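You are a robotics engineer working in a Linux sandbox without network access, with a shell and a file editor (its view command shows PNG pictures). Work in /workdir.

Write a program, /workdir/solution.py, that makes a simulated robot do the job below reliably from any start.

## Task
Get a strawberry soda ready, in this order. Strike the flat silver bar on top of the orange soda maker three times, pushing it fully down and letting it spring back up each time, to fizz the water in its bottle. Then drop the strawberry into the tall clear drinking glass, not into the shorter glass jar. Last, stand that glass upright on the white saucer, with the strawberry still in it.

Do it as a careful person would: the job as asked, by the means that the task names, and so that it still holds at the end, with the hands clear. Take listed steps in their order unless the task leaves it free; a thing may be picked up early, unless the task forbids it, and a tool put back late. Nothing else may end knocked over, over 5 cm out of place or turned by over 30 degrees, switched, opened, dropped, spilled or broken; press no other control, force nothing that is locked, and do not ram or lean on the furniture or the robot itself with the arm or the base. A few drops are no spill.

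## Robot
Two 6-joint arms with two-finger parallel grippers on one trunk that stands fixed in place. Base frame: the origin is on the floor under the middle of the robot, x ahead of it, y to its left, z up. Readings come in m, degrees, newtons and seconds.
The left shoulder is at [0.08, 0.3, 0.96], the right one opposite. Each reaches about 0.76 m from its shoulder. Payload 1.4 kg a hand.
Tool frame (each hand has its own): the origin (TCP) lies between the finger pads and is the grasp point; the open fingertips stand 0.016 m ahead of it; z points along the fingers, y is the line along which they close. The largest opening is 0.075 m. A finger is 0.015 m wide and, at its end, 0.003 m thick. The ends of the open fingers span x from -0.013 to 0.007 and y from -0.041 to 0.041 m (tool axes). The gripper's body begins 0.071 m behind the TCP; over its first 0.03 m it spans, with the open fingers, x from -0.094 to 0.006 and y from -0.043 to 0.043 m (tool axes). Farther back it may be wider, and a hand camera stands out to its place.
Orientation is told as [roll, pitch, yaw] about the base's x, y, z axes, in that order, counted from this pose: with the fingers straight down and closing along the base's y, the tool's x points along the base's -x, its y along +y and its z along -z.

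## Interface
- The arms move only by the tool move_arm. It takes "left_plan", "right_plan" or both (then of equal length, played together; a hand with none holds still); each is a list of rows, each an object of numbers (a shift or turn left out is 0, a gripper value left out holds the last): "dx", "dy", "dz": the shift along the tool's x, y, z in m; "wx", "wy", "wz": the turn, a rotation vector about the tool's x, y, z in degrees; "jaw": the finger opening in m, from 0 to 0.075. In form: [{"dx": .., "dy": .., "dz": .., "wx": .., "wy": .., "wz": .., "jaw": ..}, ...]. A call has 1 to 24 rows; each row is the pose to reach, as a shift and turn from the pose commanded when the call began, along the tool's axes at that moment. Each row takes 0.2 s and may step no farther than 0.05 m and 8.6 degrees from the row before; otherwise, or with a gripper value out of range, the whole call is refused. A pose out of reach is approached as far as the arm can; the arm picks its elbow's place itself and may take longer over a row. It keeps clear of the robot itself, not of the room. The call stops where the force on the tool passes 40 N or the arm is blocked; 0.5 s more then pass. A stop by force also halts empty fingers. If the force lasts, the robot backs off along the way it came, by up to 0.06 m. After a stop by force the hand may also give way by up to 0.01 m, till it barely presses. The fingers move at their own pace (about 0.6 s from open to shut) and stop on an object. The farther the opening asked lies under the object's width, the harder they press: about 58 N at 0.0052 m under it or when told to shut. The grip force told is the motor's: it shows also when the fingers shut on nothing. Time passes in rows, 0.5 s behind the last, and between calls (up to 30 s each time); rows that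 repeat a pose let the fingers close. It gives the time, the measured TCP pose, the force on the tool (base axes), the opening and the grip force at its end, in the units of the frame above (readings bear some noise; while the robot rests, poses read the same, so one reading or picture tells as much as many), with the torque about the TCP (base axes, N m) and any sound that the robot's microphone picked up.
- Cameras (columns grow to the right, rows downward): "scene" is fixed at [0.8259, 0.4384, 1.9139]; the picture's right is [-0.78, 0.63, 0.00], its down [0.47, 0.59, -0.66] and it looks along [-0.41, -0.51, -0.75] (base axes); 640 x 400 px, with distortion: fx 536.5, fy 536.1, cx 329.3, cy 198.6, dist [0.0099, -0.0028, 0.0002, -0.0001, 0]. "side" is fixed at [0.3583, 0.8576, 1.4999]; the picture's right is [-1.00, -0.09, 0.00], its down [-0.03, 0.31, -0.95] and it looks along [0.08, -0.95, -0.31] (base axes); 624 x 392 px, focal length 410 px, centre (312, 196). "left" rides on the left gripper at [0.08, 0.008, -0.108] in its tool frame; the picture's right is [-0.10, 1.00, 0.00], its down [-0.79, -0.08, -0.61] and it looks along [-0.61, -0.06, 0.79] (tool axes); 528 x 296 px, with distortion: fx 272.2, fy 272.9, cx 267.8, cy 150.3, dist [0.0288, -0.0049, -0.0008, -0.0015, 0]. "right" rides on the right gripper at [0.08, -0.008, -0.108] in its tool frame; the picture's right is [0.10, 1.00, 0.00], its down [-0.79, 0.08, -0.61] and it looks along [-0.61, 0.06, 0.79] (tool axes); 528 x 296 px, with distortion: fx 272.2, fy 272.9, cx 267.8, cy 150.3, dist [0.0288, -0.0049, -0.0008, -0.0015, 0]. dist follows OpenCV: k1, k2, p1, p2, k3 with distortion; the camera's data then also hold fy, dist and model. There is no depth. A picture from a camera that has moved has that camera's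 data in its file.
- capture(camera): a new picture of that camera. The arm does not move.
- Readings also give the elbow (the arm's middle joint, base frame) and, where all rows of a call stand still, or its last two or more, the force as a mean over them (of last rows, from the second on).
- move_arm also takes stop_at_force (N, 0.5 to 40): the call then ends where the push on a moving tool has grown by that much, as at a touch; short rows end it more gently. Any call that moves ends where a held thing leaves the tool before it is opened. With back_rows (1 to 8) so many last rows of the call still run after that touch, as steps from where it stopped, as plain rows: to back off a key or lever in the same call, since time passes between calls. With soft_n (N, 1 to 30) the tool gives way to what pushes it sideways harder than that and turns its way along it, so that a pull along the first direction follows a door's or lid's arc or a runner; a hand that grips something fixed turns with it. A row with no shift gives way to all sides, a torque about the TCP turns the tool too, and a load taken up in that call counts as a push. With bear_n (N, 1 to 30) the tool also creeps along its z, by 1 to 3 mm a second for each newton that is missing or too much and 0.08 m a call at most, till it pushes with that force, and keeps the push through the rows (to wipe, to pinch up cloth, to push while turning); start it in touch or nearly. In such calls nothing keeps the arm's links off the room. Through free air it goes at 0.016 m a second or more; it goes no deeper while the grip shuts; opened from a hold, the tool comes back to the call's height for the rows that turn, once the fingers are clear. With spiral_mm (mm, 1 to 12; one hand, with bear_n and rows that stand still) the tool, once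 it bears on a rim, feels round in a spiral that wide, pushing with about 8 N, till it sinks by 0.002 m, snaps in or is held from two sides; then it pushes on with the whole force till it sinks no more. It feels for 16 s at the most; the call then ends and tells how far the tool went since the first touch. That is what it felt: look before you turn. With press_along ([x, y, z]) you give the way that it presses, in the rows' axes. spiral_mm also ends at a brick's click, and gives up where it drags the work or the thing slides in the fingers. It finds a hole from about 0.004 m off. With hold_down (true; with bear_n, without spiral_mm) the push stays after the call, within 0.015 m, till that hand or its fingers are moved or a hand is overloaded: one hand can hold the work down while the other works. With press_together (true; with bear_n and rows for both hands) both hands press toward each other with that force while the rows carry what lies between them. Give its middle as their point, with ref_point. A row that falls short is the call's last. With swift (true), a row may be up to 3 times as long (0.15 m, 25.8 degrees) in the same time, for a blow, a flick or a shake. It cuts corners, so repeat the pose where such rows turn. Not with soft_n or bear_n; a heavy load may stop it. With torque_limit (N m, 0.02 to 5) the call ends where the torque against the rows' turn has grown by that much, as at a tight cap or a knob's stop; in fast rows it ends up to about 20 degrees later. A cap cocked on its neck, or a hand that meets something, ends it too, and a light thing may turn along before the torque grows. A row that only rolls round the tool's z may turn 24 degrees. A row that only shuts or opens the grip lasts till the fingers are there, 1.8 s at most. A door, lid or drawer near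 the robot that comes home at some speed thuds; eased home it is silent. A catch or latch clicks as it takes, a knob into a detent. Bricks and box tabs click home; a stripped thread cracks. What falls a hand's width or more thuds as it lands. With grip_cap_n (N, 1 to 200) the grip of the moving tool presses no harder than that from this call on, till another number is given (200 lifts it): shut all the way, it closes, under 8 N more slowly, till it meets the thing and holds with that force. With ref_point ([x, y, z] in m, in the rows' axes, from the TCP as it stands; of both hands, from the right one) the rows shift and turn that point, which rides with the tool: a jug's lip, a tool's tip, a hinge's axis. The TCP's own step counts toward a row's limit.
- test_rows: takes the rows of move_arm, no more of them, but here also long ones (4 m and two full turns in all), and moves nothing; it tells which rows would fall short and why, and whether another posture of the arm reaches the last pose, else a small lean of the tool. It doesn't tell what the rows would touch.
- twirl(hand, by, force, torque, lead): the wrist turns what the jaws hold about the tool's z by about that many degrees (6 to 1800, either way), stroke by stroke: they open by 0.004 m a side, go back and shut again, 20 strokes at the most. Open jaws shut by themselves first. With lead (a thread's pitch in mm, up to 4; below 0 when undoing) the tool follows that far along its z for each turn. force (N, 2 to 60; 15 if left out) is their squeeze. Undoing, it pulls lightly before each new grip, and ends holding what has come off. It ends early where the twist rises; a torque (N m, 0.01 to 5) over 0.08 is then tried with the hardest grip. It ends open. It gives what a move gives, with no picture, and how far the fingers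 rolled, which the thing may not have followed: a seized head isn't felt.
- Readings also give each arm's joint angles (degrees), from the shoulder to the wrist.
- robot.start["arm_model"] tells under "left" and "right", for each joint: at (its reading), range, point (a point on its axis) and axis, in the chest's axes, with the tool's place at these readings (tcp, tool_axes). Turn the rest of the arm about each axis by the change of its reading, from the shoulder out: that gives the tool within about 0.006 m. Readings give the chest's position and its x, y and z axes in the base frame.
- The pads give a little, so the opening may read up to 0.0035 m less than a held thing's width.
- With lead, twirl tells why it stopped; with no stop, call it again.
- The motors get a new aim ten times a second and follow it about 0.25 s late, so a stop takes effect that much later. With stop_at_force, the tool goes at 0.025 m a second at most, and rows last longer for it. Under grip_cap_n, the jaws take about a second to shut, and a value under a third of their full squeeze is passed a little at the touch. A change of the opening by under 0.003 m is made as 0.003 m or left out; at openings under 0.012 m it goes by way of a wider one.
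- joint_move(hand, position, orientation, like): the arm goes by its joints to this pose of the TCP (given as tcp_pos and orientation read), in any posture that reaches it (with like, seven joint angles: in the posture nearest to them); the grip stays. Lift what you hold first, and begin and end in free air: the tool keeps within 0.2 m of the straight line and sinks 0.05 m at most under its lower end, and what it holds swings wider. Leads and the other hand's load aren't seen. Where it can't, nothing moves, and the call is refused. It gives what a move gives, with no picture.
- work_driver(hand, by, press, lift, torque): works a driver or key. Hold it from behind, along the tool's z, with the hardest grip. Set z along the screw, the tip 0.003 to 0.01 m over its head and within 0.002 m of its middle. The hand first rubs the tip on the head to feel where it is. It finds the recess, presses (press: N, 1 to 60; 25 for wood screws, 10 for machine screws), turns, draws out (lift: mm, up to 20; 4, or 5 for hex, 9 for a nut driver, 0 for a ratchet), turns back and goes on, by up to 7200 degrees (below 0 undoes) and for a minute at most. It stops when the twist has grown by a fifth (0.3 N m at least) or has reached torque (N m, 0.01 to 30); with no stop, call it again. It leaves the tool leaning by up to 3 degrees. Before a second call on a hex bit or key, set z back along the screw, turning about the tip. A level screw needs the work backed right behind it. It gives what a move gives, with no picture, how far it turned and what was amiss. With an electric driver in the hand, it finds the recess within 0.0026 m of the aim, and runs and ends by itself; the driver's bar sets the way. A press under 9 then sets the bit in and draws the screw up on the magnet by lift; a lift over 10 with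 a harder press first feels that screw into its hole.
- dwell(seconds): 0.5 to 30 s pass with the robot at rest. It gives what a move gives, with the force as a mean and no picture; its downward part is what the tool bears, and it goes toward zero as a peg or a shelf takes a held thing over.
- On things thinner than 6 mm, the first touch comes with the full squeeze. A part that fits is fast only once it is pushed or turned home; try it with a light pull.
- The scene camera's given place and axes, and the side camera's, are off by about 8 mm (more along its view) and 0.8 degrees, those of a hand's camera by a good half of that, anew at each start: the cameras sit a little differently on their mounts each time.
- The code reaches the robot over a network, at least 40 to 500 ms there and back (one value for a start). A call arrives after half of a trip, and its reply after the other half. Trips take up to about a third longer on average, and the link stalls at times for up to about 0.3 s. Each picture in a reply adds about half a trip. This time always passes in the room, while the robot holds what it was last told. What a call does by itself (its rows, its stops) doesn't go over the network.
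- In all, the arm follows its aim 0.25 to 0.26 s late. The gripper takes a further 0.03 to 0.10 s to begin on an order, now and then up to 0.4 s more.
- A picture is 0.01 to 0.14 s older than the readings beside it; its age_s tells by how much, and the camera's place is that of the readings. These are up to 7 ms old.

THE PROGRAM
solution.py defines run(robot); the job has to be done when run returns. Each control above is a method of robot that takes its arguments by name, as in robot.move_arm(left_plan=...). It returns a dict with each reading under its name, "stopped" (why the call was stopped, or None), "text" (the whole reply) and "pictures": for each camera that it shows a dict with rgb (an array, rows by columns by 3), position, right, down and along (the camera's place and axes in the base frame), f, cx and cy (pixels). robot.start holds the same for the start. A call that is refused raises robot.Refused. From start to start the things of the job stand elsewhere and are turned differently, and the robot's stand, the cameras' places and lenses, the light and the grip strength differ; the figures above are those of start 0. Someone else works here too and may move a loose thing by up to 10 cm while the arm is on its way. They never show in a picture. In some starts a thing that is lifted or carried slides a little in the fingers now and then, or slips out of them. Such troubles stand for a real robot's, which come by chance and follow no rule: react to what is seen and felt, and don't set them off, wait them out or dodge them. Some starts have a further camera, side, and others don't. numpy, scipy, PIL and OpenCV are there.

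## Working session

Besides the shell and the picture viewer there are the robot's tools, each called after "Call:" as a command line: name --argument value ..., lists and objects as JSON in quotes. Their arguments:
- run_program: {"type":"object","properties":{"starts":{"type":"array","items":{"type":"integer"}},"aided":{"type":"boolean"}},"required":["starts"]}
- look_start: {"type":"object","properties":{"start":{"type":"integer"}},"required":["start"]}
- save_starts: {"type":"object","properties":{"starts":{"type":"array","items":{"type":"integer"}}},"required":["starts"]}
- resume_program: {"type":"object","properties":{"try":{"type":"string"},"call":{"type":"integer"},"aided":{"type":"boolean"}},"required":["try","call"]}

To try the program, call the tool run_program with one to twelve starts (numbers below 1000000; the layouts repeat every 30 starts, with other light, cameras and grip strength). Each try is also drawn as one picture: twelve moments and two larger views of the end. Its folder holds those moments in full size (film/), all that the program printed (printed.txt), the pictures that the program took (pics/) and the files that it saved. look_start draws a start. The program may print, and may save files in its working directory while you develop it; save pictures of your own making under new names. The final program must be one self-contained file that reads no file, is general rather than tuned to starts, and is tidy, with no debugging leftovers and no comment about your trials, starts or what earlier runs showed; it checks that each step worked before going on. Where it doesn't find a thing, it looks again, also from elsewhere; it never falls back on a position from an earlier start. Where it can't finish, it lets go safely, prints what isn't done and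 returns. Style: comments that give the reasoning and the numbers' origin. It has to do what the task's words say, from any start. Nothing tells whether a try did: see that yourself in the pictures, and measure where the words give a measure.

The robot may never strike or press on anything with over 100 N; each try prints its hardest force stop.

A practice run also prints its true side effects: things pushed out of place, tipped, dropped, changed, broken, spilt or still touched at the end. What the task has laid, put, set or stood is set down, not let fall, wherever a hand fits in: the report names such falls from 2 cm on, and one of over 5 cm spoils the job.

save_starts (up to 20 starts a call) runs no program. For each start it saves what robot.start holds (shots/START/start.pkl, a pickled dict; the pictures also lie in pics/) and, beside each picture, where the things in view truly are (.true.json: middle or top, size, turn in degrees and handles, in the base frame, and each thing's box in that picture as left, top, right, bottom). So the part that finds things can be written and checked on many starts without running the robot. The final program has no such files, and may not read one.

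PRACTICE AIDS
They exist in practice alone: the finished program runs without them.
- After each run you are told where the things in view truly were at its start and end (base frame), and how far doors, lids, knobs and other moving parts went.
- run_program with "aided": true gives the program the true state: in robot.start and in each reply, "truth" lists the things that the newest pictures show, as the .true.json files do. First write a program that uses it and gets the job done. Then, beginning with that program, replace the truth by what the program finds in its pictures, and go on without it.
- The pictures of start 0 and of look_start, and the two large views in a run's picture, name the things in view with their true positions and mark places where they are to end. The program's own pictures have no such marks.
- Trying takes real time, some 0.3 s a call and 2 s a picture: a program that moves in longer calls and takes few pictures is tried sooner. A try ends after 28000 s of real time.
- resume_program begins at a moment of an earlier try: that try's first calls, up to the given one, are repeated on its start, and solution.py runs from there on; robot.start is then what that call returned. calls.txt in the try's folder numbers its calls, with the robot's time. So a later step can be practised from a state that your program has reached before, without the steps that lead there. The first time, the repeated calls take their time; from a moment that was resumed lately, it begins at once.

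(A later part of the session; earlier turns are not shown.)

```bash
cd /workdir/dev; cat p4_job.py
```

```text
# ---------------------------------------------------------------------------------------------
# The job
# ---------------------------------------------------------------------------------------------

class Unfinished(Exception):
    """The job can't be taken further."""


MAKER, BERRY, GLASS, SAUCER = "soda maker", "strawberry", "glass", "saucer"
FINDERS = {MAKER: find_makers, BERRY: find_berries, GLASS: find_glasses, SAUCER: find_saucers}
ENOUGH = {MAKER: 0.55, BERRY: 0.5, GLASS: 0.37, SAUCER: 0.4}  # the least scores that count as seen
SIZES = {GLASS: (GLASS_RADIUS, GLASS_HEIGHT), SAUCER: (SAUCER_RADIUS, SAUCER_HEIGHT)}
COUNTER_MIDDLE = np.array([0.5, 0.0, COUNTER])
NUDGED = 0.14  # how far from its last place a thing is sought: someone's 0.1 m, and our own error

BERRY_JAW = 0.049                           # leaves 0.011 a side
BERRY_PAD = np.array([-0.001, 0.0, 0.008])  # the spot of the pads that takes the berry; tool frame
BERRY_WAIST = 0.013                         # its height then, which leaves the tips 0.004 off the counter
GLASS_WAIST = 0.062  # over the glass's centre of weight, and the gripper's body clears the rim by 0.012
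CARRY_LIFT = SAUCER_HEIGHT + 0.015  # clears the saucer, yet a glass that slides right down is still held


@dataclass
class Hold:
    """How the glass sits in the hand."""
    foot: np.ndarray     # its foot, in the tool frame
    tilt: float          # the hand's tilt that keeps it upright
    berry: float = None  # how high over the foot the top of the berry in it was first seen
    slid: float = 0.0
    setbacks: int = 0

    def pose(self, place, heading):
        """The hand's pose that has the glass upright with its foot at this place."""
        axes = attitude(heading, self.tilt)
        return place - axes @ self.foot, axes

    def watch(self, arm):
        """Follow the glass as it slides. That hardly shows on the glass, but well on the berry in it."""
        view, foot = arm.look(), arm.place + arm.axes @ self.foot
        ray = over_berry(view)
        level = view.eye[2] + apart(view.eye, foot) * ray[2] / np.linalg.norm(flat(ray)) - foot[2]
        if self.berry is None:
            self.berry = level
        self.foot = self.foot + (level - self.berry) * UP @ arm.axes
        note('watch', level - self.berry, self.foot, arm.gap, view=view, found=[])  #DEV
        self.slid += self.berry - level
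        # Held near its rim, the glass hangs askew by up to 12 degrees; so it is put down and gripped anew.
        if self.slid > 0.01:
            self.slid = 0.0
            raise Setback("the glass has slid in the fingers")


class Job:
    def __init__(self, robot):
        self.robot = robot
        self.arms = [Arm(robot, side) for side in BASES]
        self.working = None  # the arm that is out; the other is parked
        self.places = {}     # where each thing was last seen
        self.sought = set(FINDERS)  # the things that are yet to be found, or found again
        self.leads = {}      # where the last survey puts those
        self.surveys = 0
        self.swerve = 0      # degrees by which the hand heads off the straight way to a thing
        self.strikes = 0
        self.misses = []     # the headings from which the berry, as it lies now, has been missed
        self.handled = False  # whether the fingers have been at the berry
        self.berry_in = False
        self.at_glass = False  # whether the working hand's fingers are at or round the glass
        self.hold = None

    # Getting about

    def rise(self, arm):
        for _ in range(2):
            if arm.place[2] < TRAVEL_HEIGHT - 0.025:
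                arm.line(*(arm.over(arm.place, arm.axes) or arm.drawn_in(arm.heading_to(arm.place))))
            arm.hang_free()

    def park(self):
        arm = self.working
        self.rise(arm)
        arm.swing(*arm.drawn_in(arm.heading_to(arm.place)))
        arm.swing(*arm.drawn_in(35 * arm.outward))
        self.working = None

    def travel(self, arm, place, axes, jaw=WIDE_OPEN):
        """Take a hand to a pose at travelling height or above."""
        if self.working not in (None, arm):
            self.park()
        self.working = arm
        self.rise(arm)
        here, there = arm.heading_to(arm.place), arm.heading_to(place)
        if max(arm.place[2], place[2]) > TRAVEL_HEIGHT + 0.1:  # to or from the bar
            arm.swing(*arm.drawn_in(here))
            arm.swing(*arm.drawn_in(there))
        arm.glide(place, axes, jaw=None if arm.load else jaw)

    def nearest(self, place):
        return min(self.arms, key=lambda arm: apart(arm.base, place))

    def clearance(self, arm, poses, gap, *others):
        """The least room between the hand at these poses and the appliances, its own arm or these things."""
        maker = self.places[MAKER]
        # Upright cylinders, as (place, radius, height over the counter): the soda maker's plate, bottle
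        # and column, its neighbours in the row of appliances, and the arm's own post.
        around = [(maker + [-0.05, 0, 0], 0.095, 0.02), (maker + [-0.05, 0, 0], 0.055, 0.365),
                  (maker + [0.06, 0, 0], 0.06, 0.365), (maker + [0, 0.35, 0], 0.15, 0.365),
                  (maker + [0, -0.35, 0], 0.15, 0.365), (arm.base, 0.05, 0.35)]
        around += [(self.places[name], *SIZES[name]) for name in others]
        points = np.vstack([place + hand_points(gap) @ axes.T for place, axes in poses])
        return min(np.maximum(apart(points, place) - radius, points[:, 2] - COUNTER - height).min()
                   for place, radius, height in around)

    def free_spots(self, *others):
        """Places clear of these things and as far out as glass and saucer, from the middle outward."""
        ahead = (self.places[GLASS][0] + self.places[SAUCER][0]) / 2
        spots = (np.array([ahead, aside, COUNTER]) for aside in sorted(np.arange(-0.3, 0.31, 0.02), key=abs))
        return [spot for spot in spots if all(apart(spot, self.places[name]) > 0.13 for name in others)]

    # Looking

    def survey(self):
        """Sweep the counter with each hand's camera, and list where the things may be."""
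        views = []
        for arm in self.arms:
            snapshots = []
            for heading in ((10, -20, -45), (25, -5, -33))[self.surveys % 2]:
                self.travel(arm, *arm.drawn_in(heading * arm.outward))
                snapshots.append(arm.snapshot())
            # Each pose of the arms hides another part of the counter from the fixed cameras.
            views += [View(self.robot.capture(camera=camera)["pictures"][camera])
                      for camera in ("scene", "side") if camera in self.robot.start["pictures"]]
            if not self.surveys:
                arm.calibrate(snapshots)
            views += [arm.view(*snapshot) for snapshot in snapshots]
        self.surveys += 1
        for view in views: note('survey', view=view, found=[])  #DEV
        for name in self.sought:
            seen = [sighting for view in views for sighting in FINDERS[name](view, COUNTER_MIDDLE, 0.6)
                    if sighting.score > ENOUGH[name] and self.may_be(name, view, sighting)]
            self.leads[name] = self.agree(seen, ENOUGH[name])
        note('leads', self.leads)  #DEV

    def in_front(self, name, place):
        """Loose things stand before the row of appliances, whose jugs and bottles look much like the glass."""
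        return name == MAKER or MAKER in self.sought or place[0] < self.places[MAKER][0] - 0.12

    def may_be(self, name, view, sighting):
        """Rule out look-alikes. A glass that is seen again where it just was needn't be told from the jar."""
        return self.in_front(name, sighting.place) and not (name == GLASS and name in self.sought
                                                            and is_jar(view, sighting))

    @staticmethod
    def agree(sightings, enough):
        """Places that the sightings point to, those with the most support first."""
        places = np.array([sighting.place for sighting in sightings]).reshape(-1, 3)
        weights = np.array([max(sighting.score - enough, 0) ** 2 for sighting in sightings])
        close = apart(places[:, None], places[None]) < 0.06
        leads = []
        while weights.any() and len(leads) < 3:
            members = close[np.argmax(close @ weights)]
            leads.append(flat(np.average(places, 0, weights * members)) + COUNTER * UP)
            weights[members] = 0
        return leads

    def vantage(self, arm, name, place):
        """A pose whose camera has the thing whole in view, between and just under the fingertips."""
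        heading = arm.heading_to(place) + self.swerve
        if name == MAKER:
            return arm.steepest(place + BAR_END - 0.24 * toward(heading) - 0.04 * UP, heading, 50) or arm.drawn_in(heading)
        middle, off_fingers = (GLASS_HEIGHT / 2, 24 if arm.load else 28) if name == GLASS else (0.015, 23)
        for tilt in range(15, 56, 5):
            axes = attitude(heading, tilt)
            camera = axes @ CAMERA_AT
            back = (TRAVEL_HEIGHT + camera[2] - COUNTER - middle) * np.tan(np.radians(tilt + off_fingers))
            pose = flat(place - camera) - back * toward(heading) + TRAVEL_HEIGHT * UP, axes
            if arm.reaches(*pose):
                return pose
        return arm.drawn_in(heading)

    def spot(self, view, name, near, reach=NUDGED):
        """The thing in this picture, or None. Its place is kept."""
        found = [sighting for sighting in FINDERS[name](view, near, reach) if self.may_be(name, view, sighting)]
        note(name, [(s.place.round(3).tolist(), round(s.score, 2), round(s.share, 2)) for s in found[:2]], view=view, found=found)  #DEV
        found = rescue(view, name, near, reach, found)  #DEV
        if not found or found[0].score < ENOUGH[name] * max(found[0].share, 0.45):
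            # What lies behind a clear or white thing may hide it, so the next look is from elsewhere.
            self.swerve = {0: 20, 20: -20, -20: 0}[self.swerve]
            return None
        self.places[name] = found[0].place
        self.sought.discard(name)
        return found[0]

    def expect(self, view, name, near, within):
        """The thing, which has to be where the move that is under way was planned for."""
        seen = self.spot(view, name, near)
        if not seen or apart(seen.place, near) > within:
            raise Setback(f"the {name} isn't where it was")
        return seen

    def guesses(self, name):
        """Where to look for a thing: at its last place, then where one survey after another points."""
        last = self.places.get(name)
        if last is not None:
            yield last
            yield last - 0.08 * unit(flat(last - self.nearest(last).base))  # it may lie under the hand
        for _ in range(2):
            self.sought.add(name)
            if name not in self.leads:
                self.survey()
            for lead in self.leads.pop(name):
                self.sought.add(name)
                if self.in_front(name, lead):
                    yield lead

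    def inspect(self, name, arm=None):
        """Go and see the thing from close by. Gives its sighting and the view."""
        for guess in self.guesses(name):
            for _ in range(3):
                looker = arm or self.nearest(guess)
                self.travel(looker, *self.vantage(looker, name, guess))
                view = looker.look()
                seen = self.spot(view, name, guess)
                if not seen:
                    break
                if apart(seen.place, guess) < 0.035:
                    return seen, view
                guess = seen.place
        raise Unfinished(f"the {name} is nowhere to be seen")

    def get_ready(self):
        for arm in self.arms:
            # The hands may hang in front of the counter's edge, so first straight up.
            arm.line(flat(arm.place) - [0.005, 0, 0] + max(arm.place[2], 1.01) * UP, attitude(0, 5))
            self.working = arm
            self.park()
        for name in (MAKER, SAUCER, BERRY, GLASS):
            self.inspect(name)
        return True

    # Fizzing

    def fizz(self):
        maker, _ = self.inspect(MAKER)
        arm, heading = self.working, self.working.heading_to(maker.point(BAR_END))
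        # A second look from just before the bar, where the hand's wrong tilt hardly matters.
        before = arm.steepest(maker.point(BAR_END) - 0.1 * toward(heading) - 0.015 * UP, heading, 65)
        if before is None:
            raise Unfinished("the bar is out of reach")
        arm.swing(*before, jaw=0.05)
        bar = self.expect(arm.look(), MAKER, maker.place, 0.06).point(BAR_END)
        # The fingers point a little up, so that their flat undersides meet the bar at its very end.
        # They start 0.048 over it, for which the sagging arm is aimed 0.01 higher, and they
        # overlap it by 0.034, or by less if the arm is too short.
        for beyond in (0.008, 0.002, -0.004):
            raised = arm.steepest(bar + beyond * toward(heading) + 0.058 * UP, heading, 100)
            if raised and heading_and_tilt(raised[1])[1] < 118:
                break
        if raised is None:
            raise Unfinished("the bar is out of reach")
        note('beyond', beyond)  #DEV
        # Nearly shut, so that the bar can't pass between them.
        arm.swing(bar - 0.07 * toward(heading) + 0.033 * UP, attitude(heading, 90), jaw=0.02)
        try:
            while self.strikes < 3:
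                self.strike(arm, raised[0] - 0.01 * UP, raised[1])
        finally:
            arm.line(arm.place - 0.08 * toward(heading), attitude(heading, 90))
        return True

    def strike(self, arm, place, axes):
        """One blow, from this pose down to the bar's stop and up again."""
        heading, tilt = heading_and_tilt(axes)
        # Coming in from before the bar makes sure that it has been free to spring right up.
        arm.line(place - 0.05 * toward(heading), axes)
        arm.shift(place, pace=0.03)
        arm.settle(place, within=0.008)
        note('up', arm.place - place, 'lever', lever())  #DEV
        # The bar clicks halfway, and stops 0.02 down, where it needs some 5 N. The soft arm gives that
        # only when held back by up to 0.07, while it yields backward and its wrist by 12 degrees.
        # So it is aimed 0.09 past the stop, and it is no mishap if it then calls itself blocked.
        # Three rows make 0.25 m/s; a faster hand meets the stop with over 40 N.
        down = arm.aim[0] - 0.15 * UP + 0.012 * toward(heading), attitude(heading, tilt - 12)
        replies = [arm.follow(straight(arm.aim, down, 0.055), swift=True)]
        note('strike', tilt, arm.place - place, 'lever', lever())  #DEV
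        if arm.place[2] < place[2] - 0.095:
            raise Setback("the fingers went past the bar")
        if not replies[0]["stopped"] and arm.place[2] < down[0][2] + 0.085:
            replies.append(arm.follow([(flat(down[0]) + (arm.place[2] - 0.09) * UP, down[1])], swift=True))
< truncated lines 291-337 >
...hift(arm.place + 0.002 * UP)
        raise Setback("the hand is caught")

    def pick_berry(self):
        plan = self.plan_berry_grip(self.arms, self.places[BERRY])
        berry = self.inspect(BERRY, plan and plan[0])[0].place
        if apart(berry, self.places[GLASS]) < GLASS_RADIUS:
            raise Setback("the strawberry seems to be in the glass after all")
        plan = self.plan_berry_grip([self.working], berry) or self.plan_berry_grip(self.arms, berry)
        # Once dropped or pushed it lies on its side, and rolls away unless taken from above.
        if plan is None or self.handled and apart(berry, self.places[GLASS]) < 0.11:
            self.put_glass_aside()
            raise Setback("the glass was in the way")
        arm, grip, before = plan
        note('berry plan', arm.side, heading_and_tilt(grip[1]), arm.heading_to(grip[0]))  #DEV
        self.travel(arm, *arm.over(*before), jaw=BERRY_JAW)
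        arm.line(before[0] + 0.01 * UP, before[1])
        sag = arm.aim[0][2] - arm.place[2]
        goal = grip[0] + self.expect(arm.look(), BERRY, berry, 0.03).place - berry
        arm.settle(goal - 0.025 * grip[1][:, 2], within=0.004)
        goal = grip[0] + self.expect(arm.look(), BERRY, berry + goal - grip[0], 0.02).place - berry
        self.handled = True
        self.misses.append(heading_and_tilt(grip[1])[0])
        self.straddle(arm, goal, sag)
        note('straddle', arm.place - goal)  #DEV
        # 5 N stays under the 7 N that would dent it; a slacker grip is apt to tighten with a jerk. Across,
        # it is 0.027 at most; held by its ends it tends to squirt out, so other headings are tried first.
        arm.grip(BERRY, 5, 0.018, 0.028 if len(self.misses) < 3 else 0.036)
        # Straight up at first, for the counter's edge may be close behind it.
        arm.shift(arm.place + 0.03 * UP, pace=0.015)
        self.misses = []

    def lay_berry(self, arm, spots):
        """Lay the berry on the first of these spots that the hand gets at."""
        for spot in spots:
            plan = self.plan_berry_grip([arm], spot)
            if plan:
                _, grip, before = plan
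                self.travel(arm, *arm.over(*before))
                arm.line(*before)
                arm.settle(grip[0] + 0.006 * UP, within=0.004)
                arm.release(BERRY_JAW)
                self.places[BERRY] = spot
                return
        raise Unfinished("there is no room to lay the strawberry down")

    def release_berry(self, arm):
        """Bring the berry just over the rim and let go, if the glass is still seen under it."""
        glass, _ = self.inspect(GLASS, arm)
        heading = arm.heading_to(glass.place) + self.swerve
        # At 25 degrees or more, the gripper's body hardly juts out beyond the glass.
        pose = arm.steepest(flat(glass.point(GLASS_HEIGHT * UP)) + (TRAVEL_HEIGHT + 0.01) * UP, heading, 25)
        if pose is None or heading_and_tilt(pose[1])[1] > 75:
            self.lay_berry(arm, self.free_spots(GLASS, SAUCER))
            raise Setback("the glass is out of this arm's reach")
        arm.glide(*pose)
        arm.settle(glass.point((GLASS_HEIGHT + 0.035) * UP) - arm.axes @ BERRY_PAD, within=0.003)
        glass = self.expect(arm.look(), GLASS, glass.place, 0.025)
        arm.settle(glass.point((GLASS_HEIGHT + 0.035) * UP) - arm.axes @ BERRY_PAD, within=0.005)
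        arm.release(arm.gap + 0.015)

    def see_berry_in(self, glass, view):
        self.berry_in = False
        for berry in find_berries(view, glass.place, 0.1):
            # Where the line of sight meets the level at which a berry lies in the glass. Inside,
            # that is within 0.014 of the axis; outside, 0.036 or more from it.
            ray, up = berry.place + BERRY_RADIUS * UP - view.eye, glass.axes[:, 2]
            middle = glass.point((GLASS_FLOOR + BERRY_RADIUS) * UP)
            off = np.linalg.norm(view.eye + ray * ((middle - view.eye) @ up) / (ray @ up) - middle)
            note('in glass?', off, berry.score)  #DEV
            if off < 0.026 and berry.score > 0.3:
                self.berry_in, self.places[BERRY] = True, glass.place
        return self.berry_in

    def drop_berry(self):
        arm = next((arm for arm in self.arms if arm.load), None)
        if arm is None:
            if self.see_berry_in(*self.inspect(GLASS)):
                return True
            self.pick_berry()
            arm = self.working
        try:
            self.release_berry(arm)
        finally:
            self.places[BERRY] = flat(arm.place) + COUNTER * UP  # whether it was let go or slipped out
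        return False

    # The glass

    def glass_poses(self, arm, foot):
        """The best (gripping pose, pose before it) for a glass that stands or is to stand here, or None."""
        best, least = None, np.inf
        for swerve, tilt in itertools.product(range(-60, 61, 10), (50, 55, 60)):
            heading = arm.heading_to(foot) + swerve
            grip = foot + GLASS_WAIST * UP, attitude(heading, tilt)
            before = grip[0] - 0.065 * toward(heading), grip[1]
            cost = abs(swerve - self.swerve) / 40 + abs(tilt - 55) / 10
            # Sagging under the glass, the hand is aimed up to 0.025 higher than it carries.
            if cost > least or not (arm.reaches(grip[0] + (CARRY_LIFT + 0.025) * UP, grip[1])
                                    and arm.reaches(*before) and arm.over(*before)):
                continue
            room = self.clearance(arm, [grip, before], WIDE_OPEN, SAUCER)
            cost += 100 * max(0.02 - room, 0)
            if room > 0.002 and cost < least:
                best, least = (grip, before), cost
        return best

    def carrier(self, goal):
        """The arm that takes the glass there with the least stretch, and its heading there; or None."""
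        glass = self.places[GLASS]
        for arm in sorted(self.arms, key=lambda arm: max(apart(arm.base, glass), apart(arm.base, goal))):
            poses = self.glass_poses(arm, glass) and self.glass_poses(arm, goal)
            if poses:
                return arm, heading_and_tilt(poses[0][1])[0]
        return None

    def sight_saucer(self, arm, heading):
        """See the saucer from about the pose that will stand the glass on it, where the arm errs alike."""
        planned = self.places[SAUCER]
        saucer, _ = self.inspect(SAUCER, arm)
        if apart(saucer.place, planned) > 0.04:
            raise Setback("the saucer isn't where it was")
        for back, swerve in itertools.product((0.075, 0.115), (0, -15, 15, -30, 30)):
            # Any closer or higher, and the saucer leaves the picture.
            low = (saucer.place - back * toward(heading + swerve) + (GLASS_WAIST + 0.015) * UP,
                   attitude(heading + swerve, 55))
            if arm.reaches(*low) and arm.over(*low) and self.clearance(arm, [low], WIDE_OPEN, GLASS) > 0.02:
                self.travel(arm, *arm.over(*low))
                arm.line(*low)
                return self.expect(arm.look(), SAUCER, saucer.place, 0.03)
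        return saucer

    def grip_glass(self, arm):
        """Slide the open fingers round the glass, with 0.004 to spare a side, and shut them."""
        planned = self.inspect(GLASS, arm)[0].place
        poses = self.glass_poses(arm, planned)
        if poses is None:
            raise Setback("the glass is out of this arm's reach")
        grip, before = poses
        self.travel(arm, *arm.over(*before))
        arm.line(before[0] + 0.005 * UP, before[1])
        self.at_glass = True
        for back in (0.055, 0.04, 0.0):
            glass = self.expect(arm.look(), GLASS, planned, 0.035)
            arm.settle(glass.point(GLASS_WAIST * UP) - back * unit(grip[0] - before[0]), within=0.0015 if back else 0.004)
        arm.grip(GLASS, 25, 0.06, 0.074)
        # The fingers have centred it between them.
        self.hold = Hold((glass.place - arm.place) @ arm.axes * [1, 0, 1], heading_and_tilt(arm.axes)[1])

    def carry_glass(self, arm, goal, heading):
        """Lift the glass and take it over the goal, in short hops with a look before each."""
        start = flat(arm.place + arm.axes @ self.hold.foot) + self.places[GLASS][2] * UP
        # The appliances stand at the back, so it goes sideways at the nearer of the two distances.
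        near, far = sorted((start, goal), key=lambda place: place[0])
        corners = np.array([start, [near[0], far[1], far[2]], goal])
        count = 2 + int(np.abs(goal - start).sum() / 0.06)
        for place, turn in zip(along(corners, count), np.linspace(heading_and_tilt(arm.axes)[0], heading, count)):
            if self.berry_in:
                self.hold.watch(arm)
            arm.settle(*self.hold.pose(place + CARRY_LIFT * UP, turn), within=0.008)
            if self.berry_in and apart(place, self.places[SAUCER]) > SAUCER_RADIUS + GLASS_RADIUS + 0.02:
                self.places[GLASS] = place  # the latest spot where it can be put down

    def lower_glass(self, arm, place, heading):
        """Bring the glass from its carrying height down onto this place."""
        if self.berry_in:
            self.hold.watch(arm)
        arm.settle(*self.hold.pose(place + 0.03 * UP, heading), within=0.003)
        over = self.hold.pose(place + 0.015 * UP, heading)
        arm.shift(*over)
        self.touch_down(arm, *over)

    @staticmethod
    def touch_down(arm, over, axes):
        """Sink straight down from this pose till what is under the glass has taken its weight."""
        # The glass weighs the hand down by up to 0.02, so the aim goes on that far after the touch.
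        sag = arm.aim[0][2] - arm.place[2]
        for _ in range(14):
            arm.shift(flat(over) + (arm.place[2] - 0.007) * UP, axes)
            note('lower', arm.place[2] - over[2] + 0.015, arm.aim[0] - arm.place, heading_and_tilt(arm.axes), arm.gap)  #DEV
            if arm.aim[0][2] - arm.place[2] < sag - 0.022:
                break

    def leave_glass(self, arm):
        arm.release(WIDE_OPEN)
        self.at_glass = False
        arm.shift(arm.place - 0.07 * toward(heading_and_tilt(arm.axes)[0]), pace=0.012)

    def stand_glass(self, arm, spot, heading):
        """Stand the held glass on a bare spot of the counter."""
        self.carry_glass(arm, spot, heading)
        self.lower_glass(arm, spot, heading)
        self.places[GLASS] = spot
        self.leave_glass(arm)

    def put_glass_aside(self):
        """Stand the glass near the middle, where it is in nothing's way and both arms reach it."""
        for spot in self.free_spots(BERRY, SAUCER):
            carrier = self.carrier(spot)
            if carrier:
                self.grip_glass(carrier[0])
                return self.stand_glass(carrier[0], spot, carrier[1])
        raise Unfinished("no hand can get at the glass")

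    def place_glass(self):
        glass, view = self.inspect(GLASS)
        if not self.see_berry_in(glass, view):
            self.persist(self.drop_berry)
            return False
        if apart(glass.place, self.places[SAUCER]) < 0.05:
            # The glass stands flat within 0.014 of the saucer's middle; beyond, it leans on the slope.
            saucer = self.spot(view, SAUCER, glass.place)
            note('on saucer?', saucer and apart(saucer.place, glass.place))  #DEV
            if saucer and apart(saucer.place, glass.place) < 0.014:
                return True
        if not any(self.glass_poses(arm, self.places[SAUCER]) for arm in self.arms):
            raise Unfinished("no hand can get at the saucer")
        carrier = self.carrier(self.places[SAUCER])
        if carrier is None:
            self.put_glass_aside()
            return False
        arm, heading = carrier
        saucer = self.sight_saucer(arm, heading)
        self.grip_glass(arm)
        self.carry_glass(arm, saucer.place, heading)
        self.lower_glass(arm, saucer.point(SAUCER_FLOOR * UP), heading)
        # Only this low does the camera see the saucer again, half of it and through the glass.
        self.expect(arm.look().trust(saucer), SAUCER, saucer.place, 0.018)
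        self.places[GLASS] = self.places[BERRY] = saucer.place
        self.leave_glass(arm)
        return False

    # The whole

    def put_glass_back(self):
        """A glass that a setback has left in the hand goes down where that is safe, or else where it is."""
        arm = self.working
        if arm is None or arm.load != GLASS:
            return
        self.hold.setbacks += 1
        # With no berry in it to watch, a slide shows only when the glass meets the counter and stops the arm.
        if self.berry_in and self.hold.setbacks < 5:
            return self.stand_glass(arm, self.places[GLASS], heading_and_tilt(arm.axes)[0])
        self.places[GLASS] = flat(arm.place + arm.axes @ self.hold.foot) + COUNTER * UP
        with contextlib.suppress(Setback):  # a stop on the way down means that it stands, too
            self.touch_down(arm, arm.place, arm.axes)
        self.leave_glass(arm)

    def draw_back(self):
        """A low, empty hand opens and draws back the way it came."""
        arm = self.working
        if arm is None or arm.load:
            return
        if self.at_glass:
            self.leave_glass(arm)
        elif arm.place[2] < COUNTER + GLASS_HEIGHT:
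            arm.release(np.clip(arm.gap, BERRY_JAW, WIDE_OPEN))
            arm.shift(arm.place - 0.03 * arm.axes[:, 2])

    def persist(self, step):
        """Repeat a step till it sees that it is done."""
        trouble, self.swerve = "it doesn't look done", 0
        for _ in range(12):
            try:
                self.put_glass_back()
                if step():
                    return
            except Setback as setback:
                trouble = setback
                note('SETBACK', setback)  #DEV
                with contextlib.suppress(Setback):
                    self.draw_back()
        raise Unfinished(trouble)

    def finish(self):
        """Put down the berry if it is still held, and take the hands away."""
        for arm in self.arms:
            if arm.load == BERRY:
                self.lay_berry(arm, [self.places[BERRY], *self.free_spots(GLASS, SAUCER)])
        if self.working:
            self.park()
        return True


def run(robot):
    job = Job(robot)
    steps = [("find the things", job.get_ready), ("strike the bar three times", job.fizz),
             ("drop the strawberry into the glass", job.drop_berry),
             ("stand the glass on the saucer", job.place_glass)]
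    try:
        while steps:
            job.persist(steps[0][1])
            steps.pop(0)
    except (Unfinished, robot.Refused) as trouble:
        print(f"Not done: {'; '.join(name for name, _ in steps)} ({trouble}).")
    try:
        job.persist(job.finish)
    except (Unfinished, robot.Refused) as trouble:
        print(f"The hands aren't clear ({trouble}).")
```

```bash
cd /workdir/dev; sed -n 284,342p p4_job.py
```

```text
        down = arm.aim[0] - 0.15 * UP + 0.012 * toward(heading), attitude(heading, tilt - 12)
        replies = [arm.follow(straight(arm.aim, down, 0.055), swift=True)]
        note('strike', tilt, arm.place - place, 'lever', lever())  #DEV
        if arm.place[2] < place[2] - 0.095:
            raise Setback("the fingers went past the bar")
        if not replies[0]["stopped"] and arm.place[2] < down[0][2] + 0.085:
            replies.append(arm.follow([(flat(down[0]) + (arm.place[2] - 0.09) * UP, down[1])], swift=True))
            note('deeper', arm.place - place, 'lever', lever())  #DEV
        clicked = any("click" in reply["text"] for reply in replies)
        self.strikes += clicked
        arm.line(place + 0.01 * UP, axes, pace=0.045)
        if not clicked:
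            raise Setback("the bar didn't click")

    # The strawberry

    def plan_berry_grip(self, arms, berry):
        """The best (arm, gripping pose, pose just before it) that keeps the hand off the other things."""
        others = [GLASS, SAUCER] if apart(berry, self.places[SAUCER]) > SAUCER_RADIUS else [GLASS]
        best, least = None, np.inf
        # Tilted by over 45 degrees, the hand's camera would be down on the counter.
        for arm, swerve, tilt in itertools.product(arms, range(-105, 106, 15), range(0, 46, 5)):
            heading = arm.heading_to(berry) + swerve
            axes = attitude(heading, tilt)
            grip = berry + BERRY_WAIST * UP - axes @ BERRY_PAD, axes
            before = grip[0] - 0.04 * axes[:, 2], axes
            cost = (abs(swerve) / 90 + abs(tilt - 20) / 30 + 5 * max(apart(arm.base, self.places[GLASS]) - 0.5, 0)
                    + sum(1.5 * max(np.cos(np.radians(2 * (heading - miss))), 0) for miss in self.misses))
            if cost > least or not (arm.reaches(*grip) and arm.reaches(*before) and arm.over(*before)):
                continue
            way = [grip, *straight(grip, before, 0.02), *straight(before, arm.over(*before), 0.03)]
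            room = self.clearance(arm, way, BERRY_JAW, *others)
            cost += 100 * max(0.025 - room, 0)
            if room > 0.002 and cost < least:
                best, least = (arm, grip, before), cost
        return best

    @staticmethod
    def straddle(arm, goal, sag):
        """Lower the open fingers round the berry, and end with their tips just clear of the counter."""
        # Straight down for the last bit, as tips that meet the counter while going forward wedge.
        arm.settle(goal + 0.012 * UP, within=0.003)
        # In free air the aim sinks up to 0.007 more than the hand does; beyond that, the tips have touched.
        for _ in range(8):
            if arm.place[2] > goal[2] - 0.004 and arm.aim[0][2] - arm.place[2] > sag - 0.008:
                arm.shift(arm.place - 0.004 * UP)
        # Fingers that shut on the counter jam and then lurch, which crushes the berry. A light touch
        # can't be felt, but a hand that has risen by more than its links flex is free.
        lowest = arm.place[2]
        note('lowest', arm.place - goal, arm.aim[0][2] - arm.place[2] - sag)  #DEV
        for _ in range(16):
            if arm.place[2] > lowest + 0.0008:
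                return
            arm.shift(arm.place + 0.002 * UP)
        raise Setback("the hand is caught")

    def pick_berry(self):
        plan = self.plan_berry_grip(self.arms, self.places[BERRY])
        berry = self.inspect(BERRY, plan and plan[0])[0].place
```

```bash
cd /workdir/dev; cat p1_vis.py p2_find.py; cat devtail.py; cat build.sh
```

```text
# ---------------------------------------------------------------------------------------------
# Pictures
# ---------------------------------------------------------------------------------------------

class View:
    """One picture with its camera. Fitting needs only the steps across edges in a few layers."""

    def __init__(self, picture, doubt=0.015):
        self.eye = np.array(picture["position"], float)
        # A camera that is turned wrong sees the counter lean, but still from its own true height.
        self.lean, self.doubt = np.zeros(2), doubt  # rad
        self.height, self.height_doubt = self.eye[2] - COUNTER, 0.012
        self.axes = np.array([picture["right"], picture["down"], picture["along"]], float)
        self.focal = np.array([picture["f"], picture.get("fy", picture["f"])], float)
        self.centre = np.array([picture["cx"], picture["cy"]], float)
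        self.rgb = picture['rgb']; self.picture = picture  #DEV
        self.dist = np.array(picture.get("dist", np.zeros(5)), float)
        # Logarithms make steps independent of the lighting; the 8 tames the grain in shadows.
        red, green, blue = np.moveaxis(np.log(picture["rgb"].astype(np.float32) + 8), 2, 0)
        # The kitchen is mostly grey, so the median of a colour is the camera's cast.
        warm, yellow = (layer - np.median(layer) for layer in (red - green, green - blue))
        # (warm, yellow) is (1.2, 0.1) on the berry, (0.7, 0.5) on the soda maker and (0.4, 0.6)
        # on wood. In "tint" the marble's brown veins cancel, while glass and china add 0.02 a wall;
        # it is left out on and beside strong colours, which would drown that. Glass dims grey but
        # only dulls orange, so warmth counts as "light", and either shows as a step down.
        loud = cv2.dilate((cv2.blur(warm, (3, 3)) > 0.3).astype(np.uint8), np.ones((5, 5), np.uint8)) > 0
        self.layers = {"light": (red + green + blue) / 3 + np.maximum(warm - 0.15, 0),
                       "tint": np.where(loud, np.nan, green - 0.65 * red - 0.35 * blue),
                       "plain": np.clip((0.3 - np.abs(warm + yellow)) / 0.15, 0, 1),
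                       "red": warm - 1.5 * np.maximum(yellow, 0),
                       "orange": np.clip(np.minimum(warm - 0.7 * yellow, yellow - 0.1) / 0.2, 0, 1)}
        self.open = np.ones(red.shape, bool)  # False where the fingers hide the room
        self.blurred = {}

    def trust(self, sighting):
        """Take the counter to lie as it did under a thing that was seen from much the same pose."""
        up = sighting.axes[:, 2]
        self.lean, self.doubt = up[:2] / up[2], 0.015
        self.height, self.height_doubt = (self.eye - sighting.place) @ up, 0.004
        return self

    def project(self, points):
        seen = (points - self.eye) @ self.axes.T
        depth = np.maximum(seen[..., 2], 0.005)
        x, y = np.clip(seen[..., 0] / depth, -2, 2), np.clip(seen[..., 1] / depth, -2, 2)
        k1, k2, p1, p2, k3 = self.dist
        r2 = x * x + y * y
        radial = 1 + r2 * (k1 + r2 * (k2 + r2 * k3))
        return np.stack([x * radial + 2 * p1 * x * y + p2 * (r2 + 2 * x * x),
                         y * radial + 2 * p2 * x * y + p1 * (r2 + 2 * y * y)], -1) * self.focal + self.centre

    def rays(self, pixels):
        ideal = (np.asarray(pixels, float) - self.centre) / self.focal
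        ideal = cv2.undistortPoints(ideal.reshape(-1, 1, 2), np.eye(3), self.dist)[:, 0]
        return unit(np.c_[ideal, np.ones(len(ideal))] @ self.axes)

    def pixels_per_metre(self, points):
        return self.focal[0] / np.maximum((points - self.eye) @ self.axes[2], 0.03)

    def hide(self, points):
        """Leave out what a convex body with these corners covers, and 3 px around it."""
        covered = np.zeros(self.open.shape, np.uint8)
        cv2.fillConvexPoly(covered, cv2.convexHull(np.round(self.project(points)).astype(np.int32)), 1)
        self.open &= cv2.dilate(covered, np.ones((7, 7), np.uint8)) == 0
        self.blurred = {}

    def sample(self, layer, blur, pixels):
        """Blurred values at rows of pixels; NaN where hidden or outside the picture."""
        if (layer, blur) not in self.blurred:
            known = self.open & np.isfinite(self.layers[layer])
            image = (cv2.GaussianBlur(np.where(known, self.layers[layer], 0), (0, 0), blur)
                     / (cv2.GaussianBlur(known.astype(np.float32), (0, 0), blur) + 1e-6))
            self.blurred[layer, blur] = np.where(known, image, np.nan).astype(np.float32)
        return cv2.remap(self.blurred[layer, blur], pixels.astype(np.float32), None,
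                         cv2.INTER_LINEAR, borderValue=np.nan)

    def edge(self, points, inward):
        """Pixels and inward normals of curves (a row each), given the way inward in the room."""
        pixels = self.project(points)
        normals = unit(np.gradient(pixels, axis=1))[..., ::-1] * [1, -1]
        normals *= np.sign((normals * (self.project(points + 1e-3 * inward) - pixels)).sum(-1, keepdims=True))
        return pixels, normals

    def step(self, layer, edge, width):
        """Inside minus outside, taken `width` px to either side of an edge."""
        pixels, normals = edge
        return (self.sample(layer, 0.6 * width, pixels + width * normals)
                - self.sample(layer, 0.6 * width, pixels - width * normals))

    def groove(self, layer, edge, width):
        """By how much a line is darker than the darker of its two sides, `width` px off."""
        pixels, normals = edge
        inside, line, outside = (self.sample(layer, 0.3 * width, pixels + side * width * normals) for side in (1, 0, -1))
        return np.minimum(inside, outside) - line


def refine(score, starts, spread, widths, count=200):
    """Climb score(tries, width) from each start by the cross-entropy method, from blurred to sharp."""
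    noise = np.random.default_rng(0)
    means = np.array(starts, float)[:, None]
    covers = np.diag(np.square(spread))[None]
    for width in np.repeat(widths, 4):
        tries = means + noise.standard_normal((count, len(spread))) @ np.linalg.cholesky(covers).swapaxes(1, 2)
        scores = score(tries.reshape(-1, len(spread)), width).reshape(-1, count, 1)
        steps = np.take_along_axis(tries, np.argsort(-scores, 1)[:, :count // 8], 1) - means
        covers = 0.3 * covers + 0.7 * steps.swapaxes(1, 2) @ steps / steps.shape[1]
        means = means + steps.mean(1, keepdims=True)
    return means[:, 0]


# ---------------------------------------------------------------------------------------------
# Finding things. A pose is (x, y, z of the foot, lean toward x, lean toward y[, turn]).
# ---------------------------------------------------------------------------------------------

@dataclass
class Sighting:
    place: np.ndarray   # the point under the thing's middle, on what it stands on
    axes: np.ndarray    # columns: the thing's own x, y and up
    score: float        # how well the picture bears it out: 0 not at all, about 0.8 at best
    share: float = 1.0  # the part of its outline that is in view

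    def point(self, own):
        return self.place + self.axes @ own


def axes_of(poses):
    up = unit(np.c_[poses[:, 3:5], np.ones(len(poses))])
    turn = poses[:, 5] if poses.shape[1] > 5 else np.zeros(len(poses))
    side = unit(np.cross(up, np.c_[np.cos(turn), np.sin(turn), np.zeros(len(poses))]))
    return np.stack([np.cross(side, up), side, up], -1)


def height_error(view, poses):
    return ((view.eye - poses[:, :3]) * axes_of(poses)[:, :, 2]).sum(1) - view.height


def oddness(view, poses):
    """Squared standard scores of poses, for things that stand upright on the counter."""
    return ((height_error(view, poses) / view.height_doubt) ** 2
            + ((poses[:, 3:5] - view.lean) ** 2).sum(1) / view.doubt ** 2)


def scatter(view, near, reach, count):
    """Likely poses of something upright, strewn over a disc of the counter."""
    noise = np.random.default_rng(0)
    angle, distance = noise.uniform(0, 2 * np.pi, count), reach * np.sqrt(noise.uniform(0, 1, count))
    poses = np.c_[near[0] + distance * np.cos(angle), near[1] + distance * np.sin(angle), np.zeros(count),
                  noise.normal(view.lean, 0.6 * view.doubt, (count, 2))]
    poses[:, 2] = height_error(view, poses) + noise.normal(0, view.height_doubt / 2, count)
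    return poses


class Lathe:
    """Points of a round thing, by radius, angle from the side facing the camera, and height."""

    def __init__(self, view, poses):
        self.foot, self.up = poses[:, None, :3], axes_of(poses)[:, None, :, 2]
        to_eye = view.eye - self.foot
        self.eye_height = (to_eye * self.up).sum(-1, keepdims=True)
        to_eye = to_eye - self.eye_height * self.up
        self.eye_distance = np.linalg.norm(to_eye, axis=-1, keepdims=True)
        self.near = unit(to_eye)
        self.side = np.cross(self.up, self.near)

    def at(self, radius, angle, height):
        return self.foot + radius * (np.cos(angle) * self.near + np.sin(angle) * self.side) + height * self.up


def like(step, expected):
    """About 1 for a step of the expected size; 0 for none, and for one far too big to be it."""
    ratio = step / expected
    return ratio / (1 + (ratio / 2) ** 4)


def glass_evidence(view, poses, width, height=GLASS_HEIGHT):
    """Rows of signs for a glass at each pose, about 1 each if it is there, and NaN where hidden."""
    def radius(level):
        # Of its hollow. The wall around that is 0.004 thick.
        return 0.026 + 0.006 * (level - GLASS_FLOOR) / (height - GLASS_FLOOR)

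    glass = Lathe(view, poses)
    graze = np.arccos(np.clip(radius(glass.eye_height) / glass.eye_distance, -0.99, 0.99))
    levels = spread_over(GLASS_FLOOR, height, 12)
    signs = []
    for hand in (1, -1):
        # From outside, each side shows as a step to darker, then a dark line where the tint sets in.
        outer, inner = (view.edge(glass.at(radius(levels) + wall, hand * graze, levels), -hand * glass.side)
                        for wall in (0.004, 0.0))
        signs += [np.tanh(-view.step("light", outer, width) / 0.15),
                  np.tanh(view.groove("light", inner, 2 * width) / 0.1),
                  like(view.step("tint", inner, width), 0.03)]
    near = spread_over(-0.85, 0.85, 12) * graze
    far = np.pi + spread_over(-0.85, 0.85, 12) * (np.pi - graze)
    # Across the floor's edge and either half of the rim, one more wall lies toward the other end.
    for angles, level, other in ((near, GLASS_FLOOR, height), (near, height, GLASS_FLOOR),
                                 (far, height, GLASS_FLOOR)):
        arc = glass.at(radius(level), angles, level)
        edge = view.edge(arc, glass.at(radius(other), angles, other) - arc)
        signs.append(like(view.step("tint", edge, width), 0.02))
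    # Jugs and bottles look much alike, but they stand on wood or coloured plastic.
    ground = view.sample("plain", 2, view.project(glass.at(0.04, spread_over(-2, 2, 10), 0)))
    return np.hstack(signs) * np.minimum(np.nan_to_num(ground, nan=1).mean(1, keepdims=True) + 0.2, 1)


def jar_evidence(view, poses, width):
    return glass_evidence(view, poses, width, JAR_HEIGHT)


def saucer_evidence(view, poses, width):
    """The rim is a little greener than the counter, and brighter (all that is left in glare)."""
    saucer = Lathe(view, poses)
    rim = saucer.at(SAUCER_RADIUS, spread_over(-np.pi, np.pi, 48), SAUCER_HEIGHT)
    edge = view.edge(rim, saucer.at(0, 0, SAUCER_HEIGHT) - rim)
    return (like(view.step("tint", edge, width), 0.02) + np.tanh(view.step("light", edge, width) / 0.15)) / 2


def best_apart(poses, scores, count):
    """The best poses of those that lie 0.015 or more from a better one."""
    chosen = []
    while len(chosen) < count and np.isfinite(scores).any():
        chosen.append(poses[np.argmax(scores)])
        scores = np.where(np.linalg.norm(poses[:, :3] - chosen[-1][:3], axis=1) < 0.015, -np.inf, scores)
    return chosen


def search(view, evidence, near, reach, keep=5):
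    """The best few fits of a round thing within `reach` of `near`, best first."""
    def fit(poses, width, hidden=0.0):
        return np.nan_to_num(evidence(view, poses, width), nan=hidden).mean(1) - 0.008 * oddness(view, poses)

    def score(poses, width, hidden=0.0):
        # Things mostly stay put, so a fit well over 0.015 from `near` has to be better by 0.12.
        return fit(poses, width, hidden) + 0.12 / (1 + (apart(poses[:, :3], near) / 0.015) ** 2)

    def fair(poses, width):
        # Hidden signs count half of what true ones do, else the fit would shrink from what hides it.
        return score(poses, width, hidden=0.3)

    # From 8 mm, which draws in a rough guess, to 2 mm; but never finer than colours are sharp.
    widths = np.maximum(np.array([0.008, 0.005, 0.003, 0.002]) * view.pixels_per_metre(near), [3, 2.5, 2, 1.5])
    poses = np.vstack([scatter(view, near, 0.02, 2000), scatter(view, near, reach, int(min(4e5 * reach ** 2, 40000)))])
    poses = poses[in_working_area(poses[:, :3])][:30000]  # cv2.remap takes under 32768 rows
    if len(poses) == 0:
        return []
    spread = np.array([0.008] * 3 + [0.6 * view.doubt] * 2)
    poses = refine(score, best_apart(poses, score(poses, widths[0]), 24), spread, widths[:2], 64)
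    poses = refine(fair, best_apart(poses, score(poses, widths[1]), keep), spread / 2, widths[1:], 128)
    poses = poses[np.argsort(-fair(poses, widths[2]))]
    shares = np.isfinite(evidence(view, poses, widths[3])).mean(1)
    found = map(Sighting, poses[:, :3], axes_of(poses), fit(poses, widths[2]), shares)
    return [sighting for sighting in found if apart(sighting.place, near) < reach + 0.02 and in_working_area(sighting.place)]


def find_saucers(view, near, reach):
    return search(view, saucer_evidence, near, reach)


def find_glasses(view, near, reach):
    return search(view, glass_evidence, near, reach)


def is_jar(view, glass):
    """The jar is the same glass but shorter. The more of a glass is hidden, the better it fits as one, too."""
    margin = 0.09 + 0.3 * (1 - glass.share)
    return any(jar.score > glass.score + margin for jar in search(view, jar_evidence, glass.place, 0.04, keep=2))


# The berry's side, as (radius, height over its centre) when it stands on its leaves.
BERRY_PROFILE = np.array([(0.007, -0.0145), (0.0135, -0.0075), (0.011, 0.0045), (0.0025, 0.0155)])


def berry_extent(cosines):
    """How far the berry reaches from its centre in directions at these cosines to its axis."""
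    cosines = np.clip(cosines, -1, 1)[..., None]
    return (BERRY_PROFILE[:, 0] * np.sqrt(1 - cosines ** 2) + BERRY_PROFILE[:, 1] * cosines).max(-1)


def fit_berry(view, outline):
    """Place the berry so that it touches all planes that touch the outline, however it lies."""
    rays = view.rays(outline)
    middle = unit(rays.mean(0))
    across = unit(np.cross(middle, view.axes[0]))
    angles = spread_over(0, 2 * np.pi, 24)
    ways = np.cos(angles) * across + np.sin(angles) * np.cross(middle, across)
    slopes = (rays @ ways.T) / (rays @ middle)[:, None]
    # Where the outline runs along a finger or the picture's edge, it isn't the berry's own.
    free = cv2.erode(view.open.astype(np.uint8), np.ones((5, 5), np.uint8), borderValue=0)
    columns, rows = outline[slopes.argmax(0)].T
    own = free[rows, columns] > 0
    if own.sum() < 10:
        return None
    normals = unit(ways - slopes.max(0)[:, None] * middle)[own]
    distance = BERRY_RADIUS / np.mean(slopes.max(0))
    # The outline is good to about a pixel as a whole. The counter's height is the second gauge of
    # distance, good to 8 mm and to what the camera's doubtful tilt makes of the way there.
    edge_doubt = (distance / view.focal[0] + 0.0002) * np.sqrt(len(normals)) / 2
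    counter_doubt = 0.008 + view.doubt * distance * np.linalg.norm(flat(middle))
    lies = np.vstack([UP, unit(np.random.default_rng(0).standard_normal((150, 3)))])
    depths = berry_extent(-lies[:, 2])
    system = np.vstack([normals / edge_doubt, UP / counter_doubt])
    wanted = np.vstack([-berry_extent(normals @ lies.T) / edge_doubt,
                        (COUNTER + depths - view.eye[2]) / counter_doubt])
    centres = np.linalg.lstsq(system, wanted, rcond=None)[0]
    misfits = ((system @ centres - wanted) ** 2).sum(0)
    misfits[1:] += 0.15  # it stands unless the outline says otherwise
    best = np.argmin(misfits)
    return Sighting(view.eye + centres[:, best] - depths[best] * UP, np.eye(3),
                    0.8 * np.exp(-misfits[best] / 20), own.mean())


def find_berries(view, near, reach):
    red = cv2.GaussianBlur(view.layers["red"], (0, 0), 0.7)
    # Seen from its stalk, the ring of leaves cuts the red in two; gaps of up to 0.006 are bridged.
    bridge = cv2.getStructuringElement(cv2.MORPH_ELLIPSE, (min(int(0.006 * view.pixels_per_metre(near)), 15) | 1,) * 2)
    whole = cv2.morphologyEx((red > 0.25).astype(np.uint8), cv2.MORPH_CLOSE, bridge)
    outlines, _ = cv2.findContours(whole & view.open, cv2.RETR_EXTERNAL, cv2.CHAIN_APPROX_NONE)
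    found = []
    for outline in outlines:
        left, top, width, height = cv2.boundingRect(outline)
        if cv2.contourArea(outline) >= 12 and red[top:top + height, left:left + width].max() > 0.55:
            found.append(fit_berry(view, outline[:, 0]))
    return sorted((berry for berry in found if berry and apart(berry.place, near) < reach),
                  key=lambda berry: -berry.score)


def over_berry(view):
    """The line of sight over the top of the berry in a held glass, at worst the steepest in view."""
    # The hand's camera hangs upside down, and the glass fills the middle of its picture.
    column = int(view.centre[0])
    red = (view.layers["red"] > 0.25)[:int(view.centre[1]), column - 70:column + 70]
    _, _, patches, _ = cv2.connectedComponentsWithStats(red.astype(np.uint8))
    _, row = max([(100, 0)] + [(area, top + height) for _, top, _, height, area in patches[1:]])
    return view.rays([(column, row)])[0]


def block(low, high, rounding=0.0):
    """Points that span a box with rounded edges."""
    low, high = np.array(low), np.array(high)
    corner = (high - low) / 2 - rounding + rounding * unit(np.array(list(itertools.product((0, 1), repeat=3)))[1:])
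    return np.vstack([(low + high) / 2 + corner * signs for signs in itertools.product((-1, 1), repeat=3)])


def pillar(x, *rings):
    """Points that span an upright round part, from its rings' (radius, height)."""
    angles = spread_over(0, 2 * np.pi, 20)
    return np.vstack([np.c_[x + radius * np.cos(angles), radius * np.sin(angles), np.full(20, height)]
                      for radius, height in rings])


# The soda maker (x runs from its middle to its back), fitted to its outline in pictures. Each part
# has 1 if it is orange, and hides those before it: plate, column, bottle, head, bar.
MAKER_PARTS = [(block((-0.12, -0.065, 0.0), (0.12, 0.065, 0.02), 0.008), 1),
               (pillar(0.066, (0.048, 0.02), (0.048, 0.329)), 1),
               (pillar(-0.05, (0.04, 0.025), (0.04, 0.135), (0.019, 0.27)), 0),
               (block((-0.087, -0.037, 0.27), (0.05, 0.037, 0.329), 0.015), 1),
               (block((-0.1, -0.018, 0.352), (0.065, 0.018, 0.362)), 0)]
BAR_END = np.array([-0.09, 0.0, 0.362])  # on top of the bar, 0.01 from its free end


def find_makers(view, near, reach):
    """Draw the soda maker over the picture, and move it till it covers the orange."""
    orange = cv2.dilate(view.layers["orange"], np.ones((3, 3), np.uint8))  # its edges shine white
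    gain = ((np.round(2 * orange) - 1) * view.open).astype(np.float32)
    size = np.count_nonzero(gain > 0)
    if size < 300:
        return []

    def tally(poses):
        """For each pose: the pixels in view that it covers, and of these the orange less the rest."""
        axes = axes_of(poses).transpose(0, 2, 1)
        corners = [np.round(16 * view.project(poses[:, None, :3] + points @ axes)).astype(np.int32)
                   for points, _ in MAKER_PARTS]
        for k in range(len(poses)):
            drawn = np.zeros(gain.shape, np.uint8)
            for pixels, (_, colour) in zip(corners, MAKER_PARTS):
                cv2.fillConvexPoly(drawn, cv2.convexHull(pixels[k]), colour, cv2.LINE_8, 4)
            drawn &= view.open
            area = cv2.countNonZero(drawn)
            yield area, cv2.mean(gain, drawn)[0] * area

    def score(poses, _=None):
        # Its bottle faces the robot, give or take 0.3 rad.
        covered = np.array([value for _, value in tally(poses)]) / size
        return covered - 0.003 * (oddness(view, poses) + (poses[:, 5] / 0.3) ** 2)

    poses = np.pad(scatter(view, near, reach, 1500), ((0, 0), (0, 1)))
    spread = [0.02, 0.02, 0.012, 0.5 * view.doubt, 0.5 * view.doubt, 0.15]
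    pose = refine(score, [poses[np.argmax(score(poses))]], spread, [None] * 4)
    area, value = next(tally(pose))
    return [Sighting(pose[0, :3], axes_of(pose)[0], 0.8 * value / max(area, 1000))]


# ---- development harness ----
import pickle, traceback, time
_LOG = []; _T = {}
def _fmt(x):
    if isinstance(x, (float, np.floating)): return f'{x:.4f}'
    if isinstance(x, np.ndarray): return str(x.round(4).tolist())
    if isinstance(x, dict): return '{' + ', '.join(f'{k}: {_fmt(v)}' for k, v in x.items()) + '}'
    if isinstance(x, (list, tuple)): return '[' + ', '.join(map(_fmt, x)) + ']'
    return str(x)
_NAMES = {'glass': 'water glass', 'saucer': 'saucer', 'strawberry': 'strawberry', 'soda maker': 'soda maker lever'}
def note(*a, view=None, found=None):
    extra = ''
    if view is not None:
        _LOG.append(('spot', a[0], dict(eye=view.eye, picture=view.picture, open=np.packbits(view.open), doubt=view.doubt), [vars(f) for f in found], dict(_T)))
        if _NAMES.get(a[0]) in _T: extra = ' true ' + str(_T[_NAMES[a[0]]]['centre'])
    _LOG.append(('note', ' '.join(map(_fmt, a)) + extra))
def lever(): return _T.get('soda maker lever', {}).get('now')
RESCUE = False
def rescue(view, name, near, reach, found):
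    if not RESCUE or name not in (GLASS, SAUCER) or _NAMES[name] not in _T: return found
    c = np.array(_T[_NAMES[name]]['centre']) - [0, 0, 0.055 if name == GLASS else 0.012]
    good = bool(found) and found[0].score >= ENOUGH[name] * max(found[0].share, 0.5)
    if good and apart(found[0].place, c) < 0.04: return found
    if apart(c, near) > 0.04:
        if good: note('RESCUE false', name)
        return []
    note('RESCUE', name); found = FINDERS[name](view, c, 0.02)
    for f in found: f.score = 1
    return found
class _Robot:
    def __init__(s, r): s.r = r; s.start = r.start; s.Refused = r.Refused; s.n = 0; _LOG.append(('call', 'start', {}, r.start)); s.truth(r.start)
    def truth(s, reply): _T.update({t['name']: t for t in reply.get('truth', [])})
    def __getattr__(s, name):
        def call(**kw):
            reply = getattr(s.r, name)(**kw); s.n += 1; s.truth(reply); _LOG.append(('call', name, kw, reply))
            return reply
        return call
_run = run
def run(robot):
    t0 = time.process_time()
    try: _run(_Robot(robot))
    except Exception: print(traceback.format_exc())
    finally:
        print('cpu', round(time.process_time() - t0)); pickle.dump(_LOG, open('log.pkl', 'wb'))
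#!/bin/bash
# dev: with harness;  final: without
cd /workdir/dev
if [ "$1" = final ]; then cat p[0-9]_*.py | grep -v '#DEV' > ../solution.py; else cat p[0-9]_*.py devtail.py > ../solution.py; fi
python3 -c "import ast;ast.parse(open('/workdir/solution.py').read())" && wc -l ../solution.py
```

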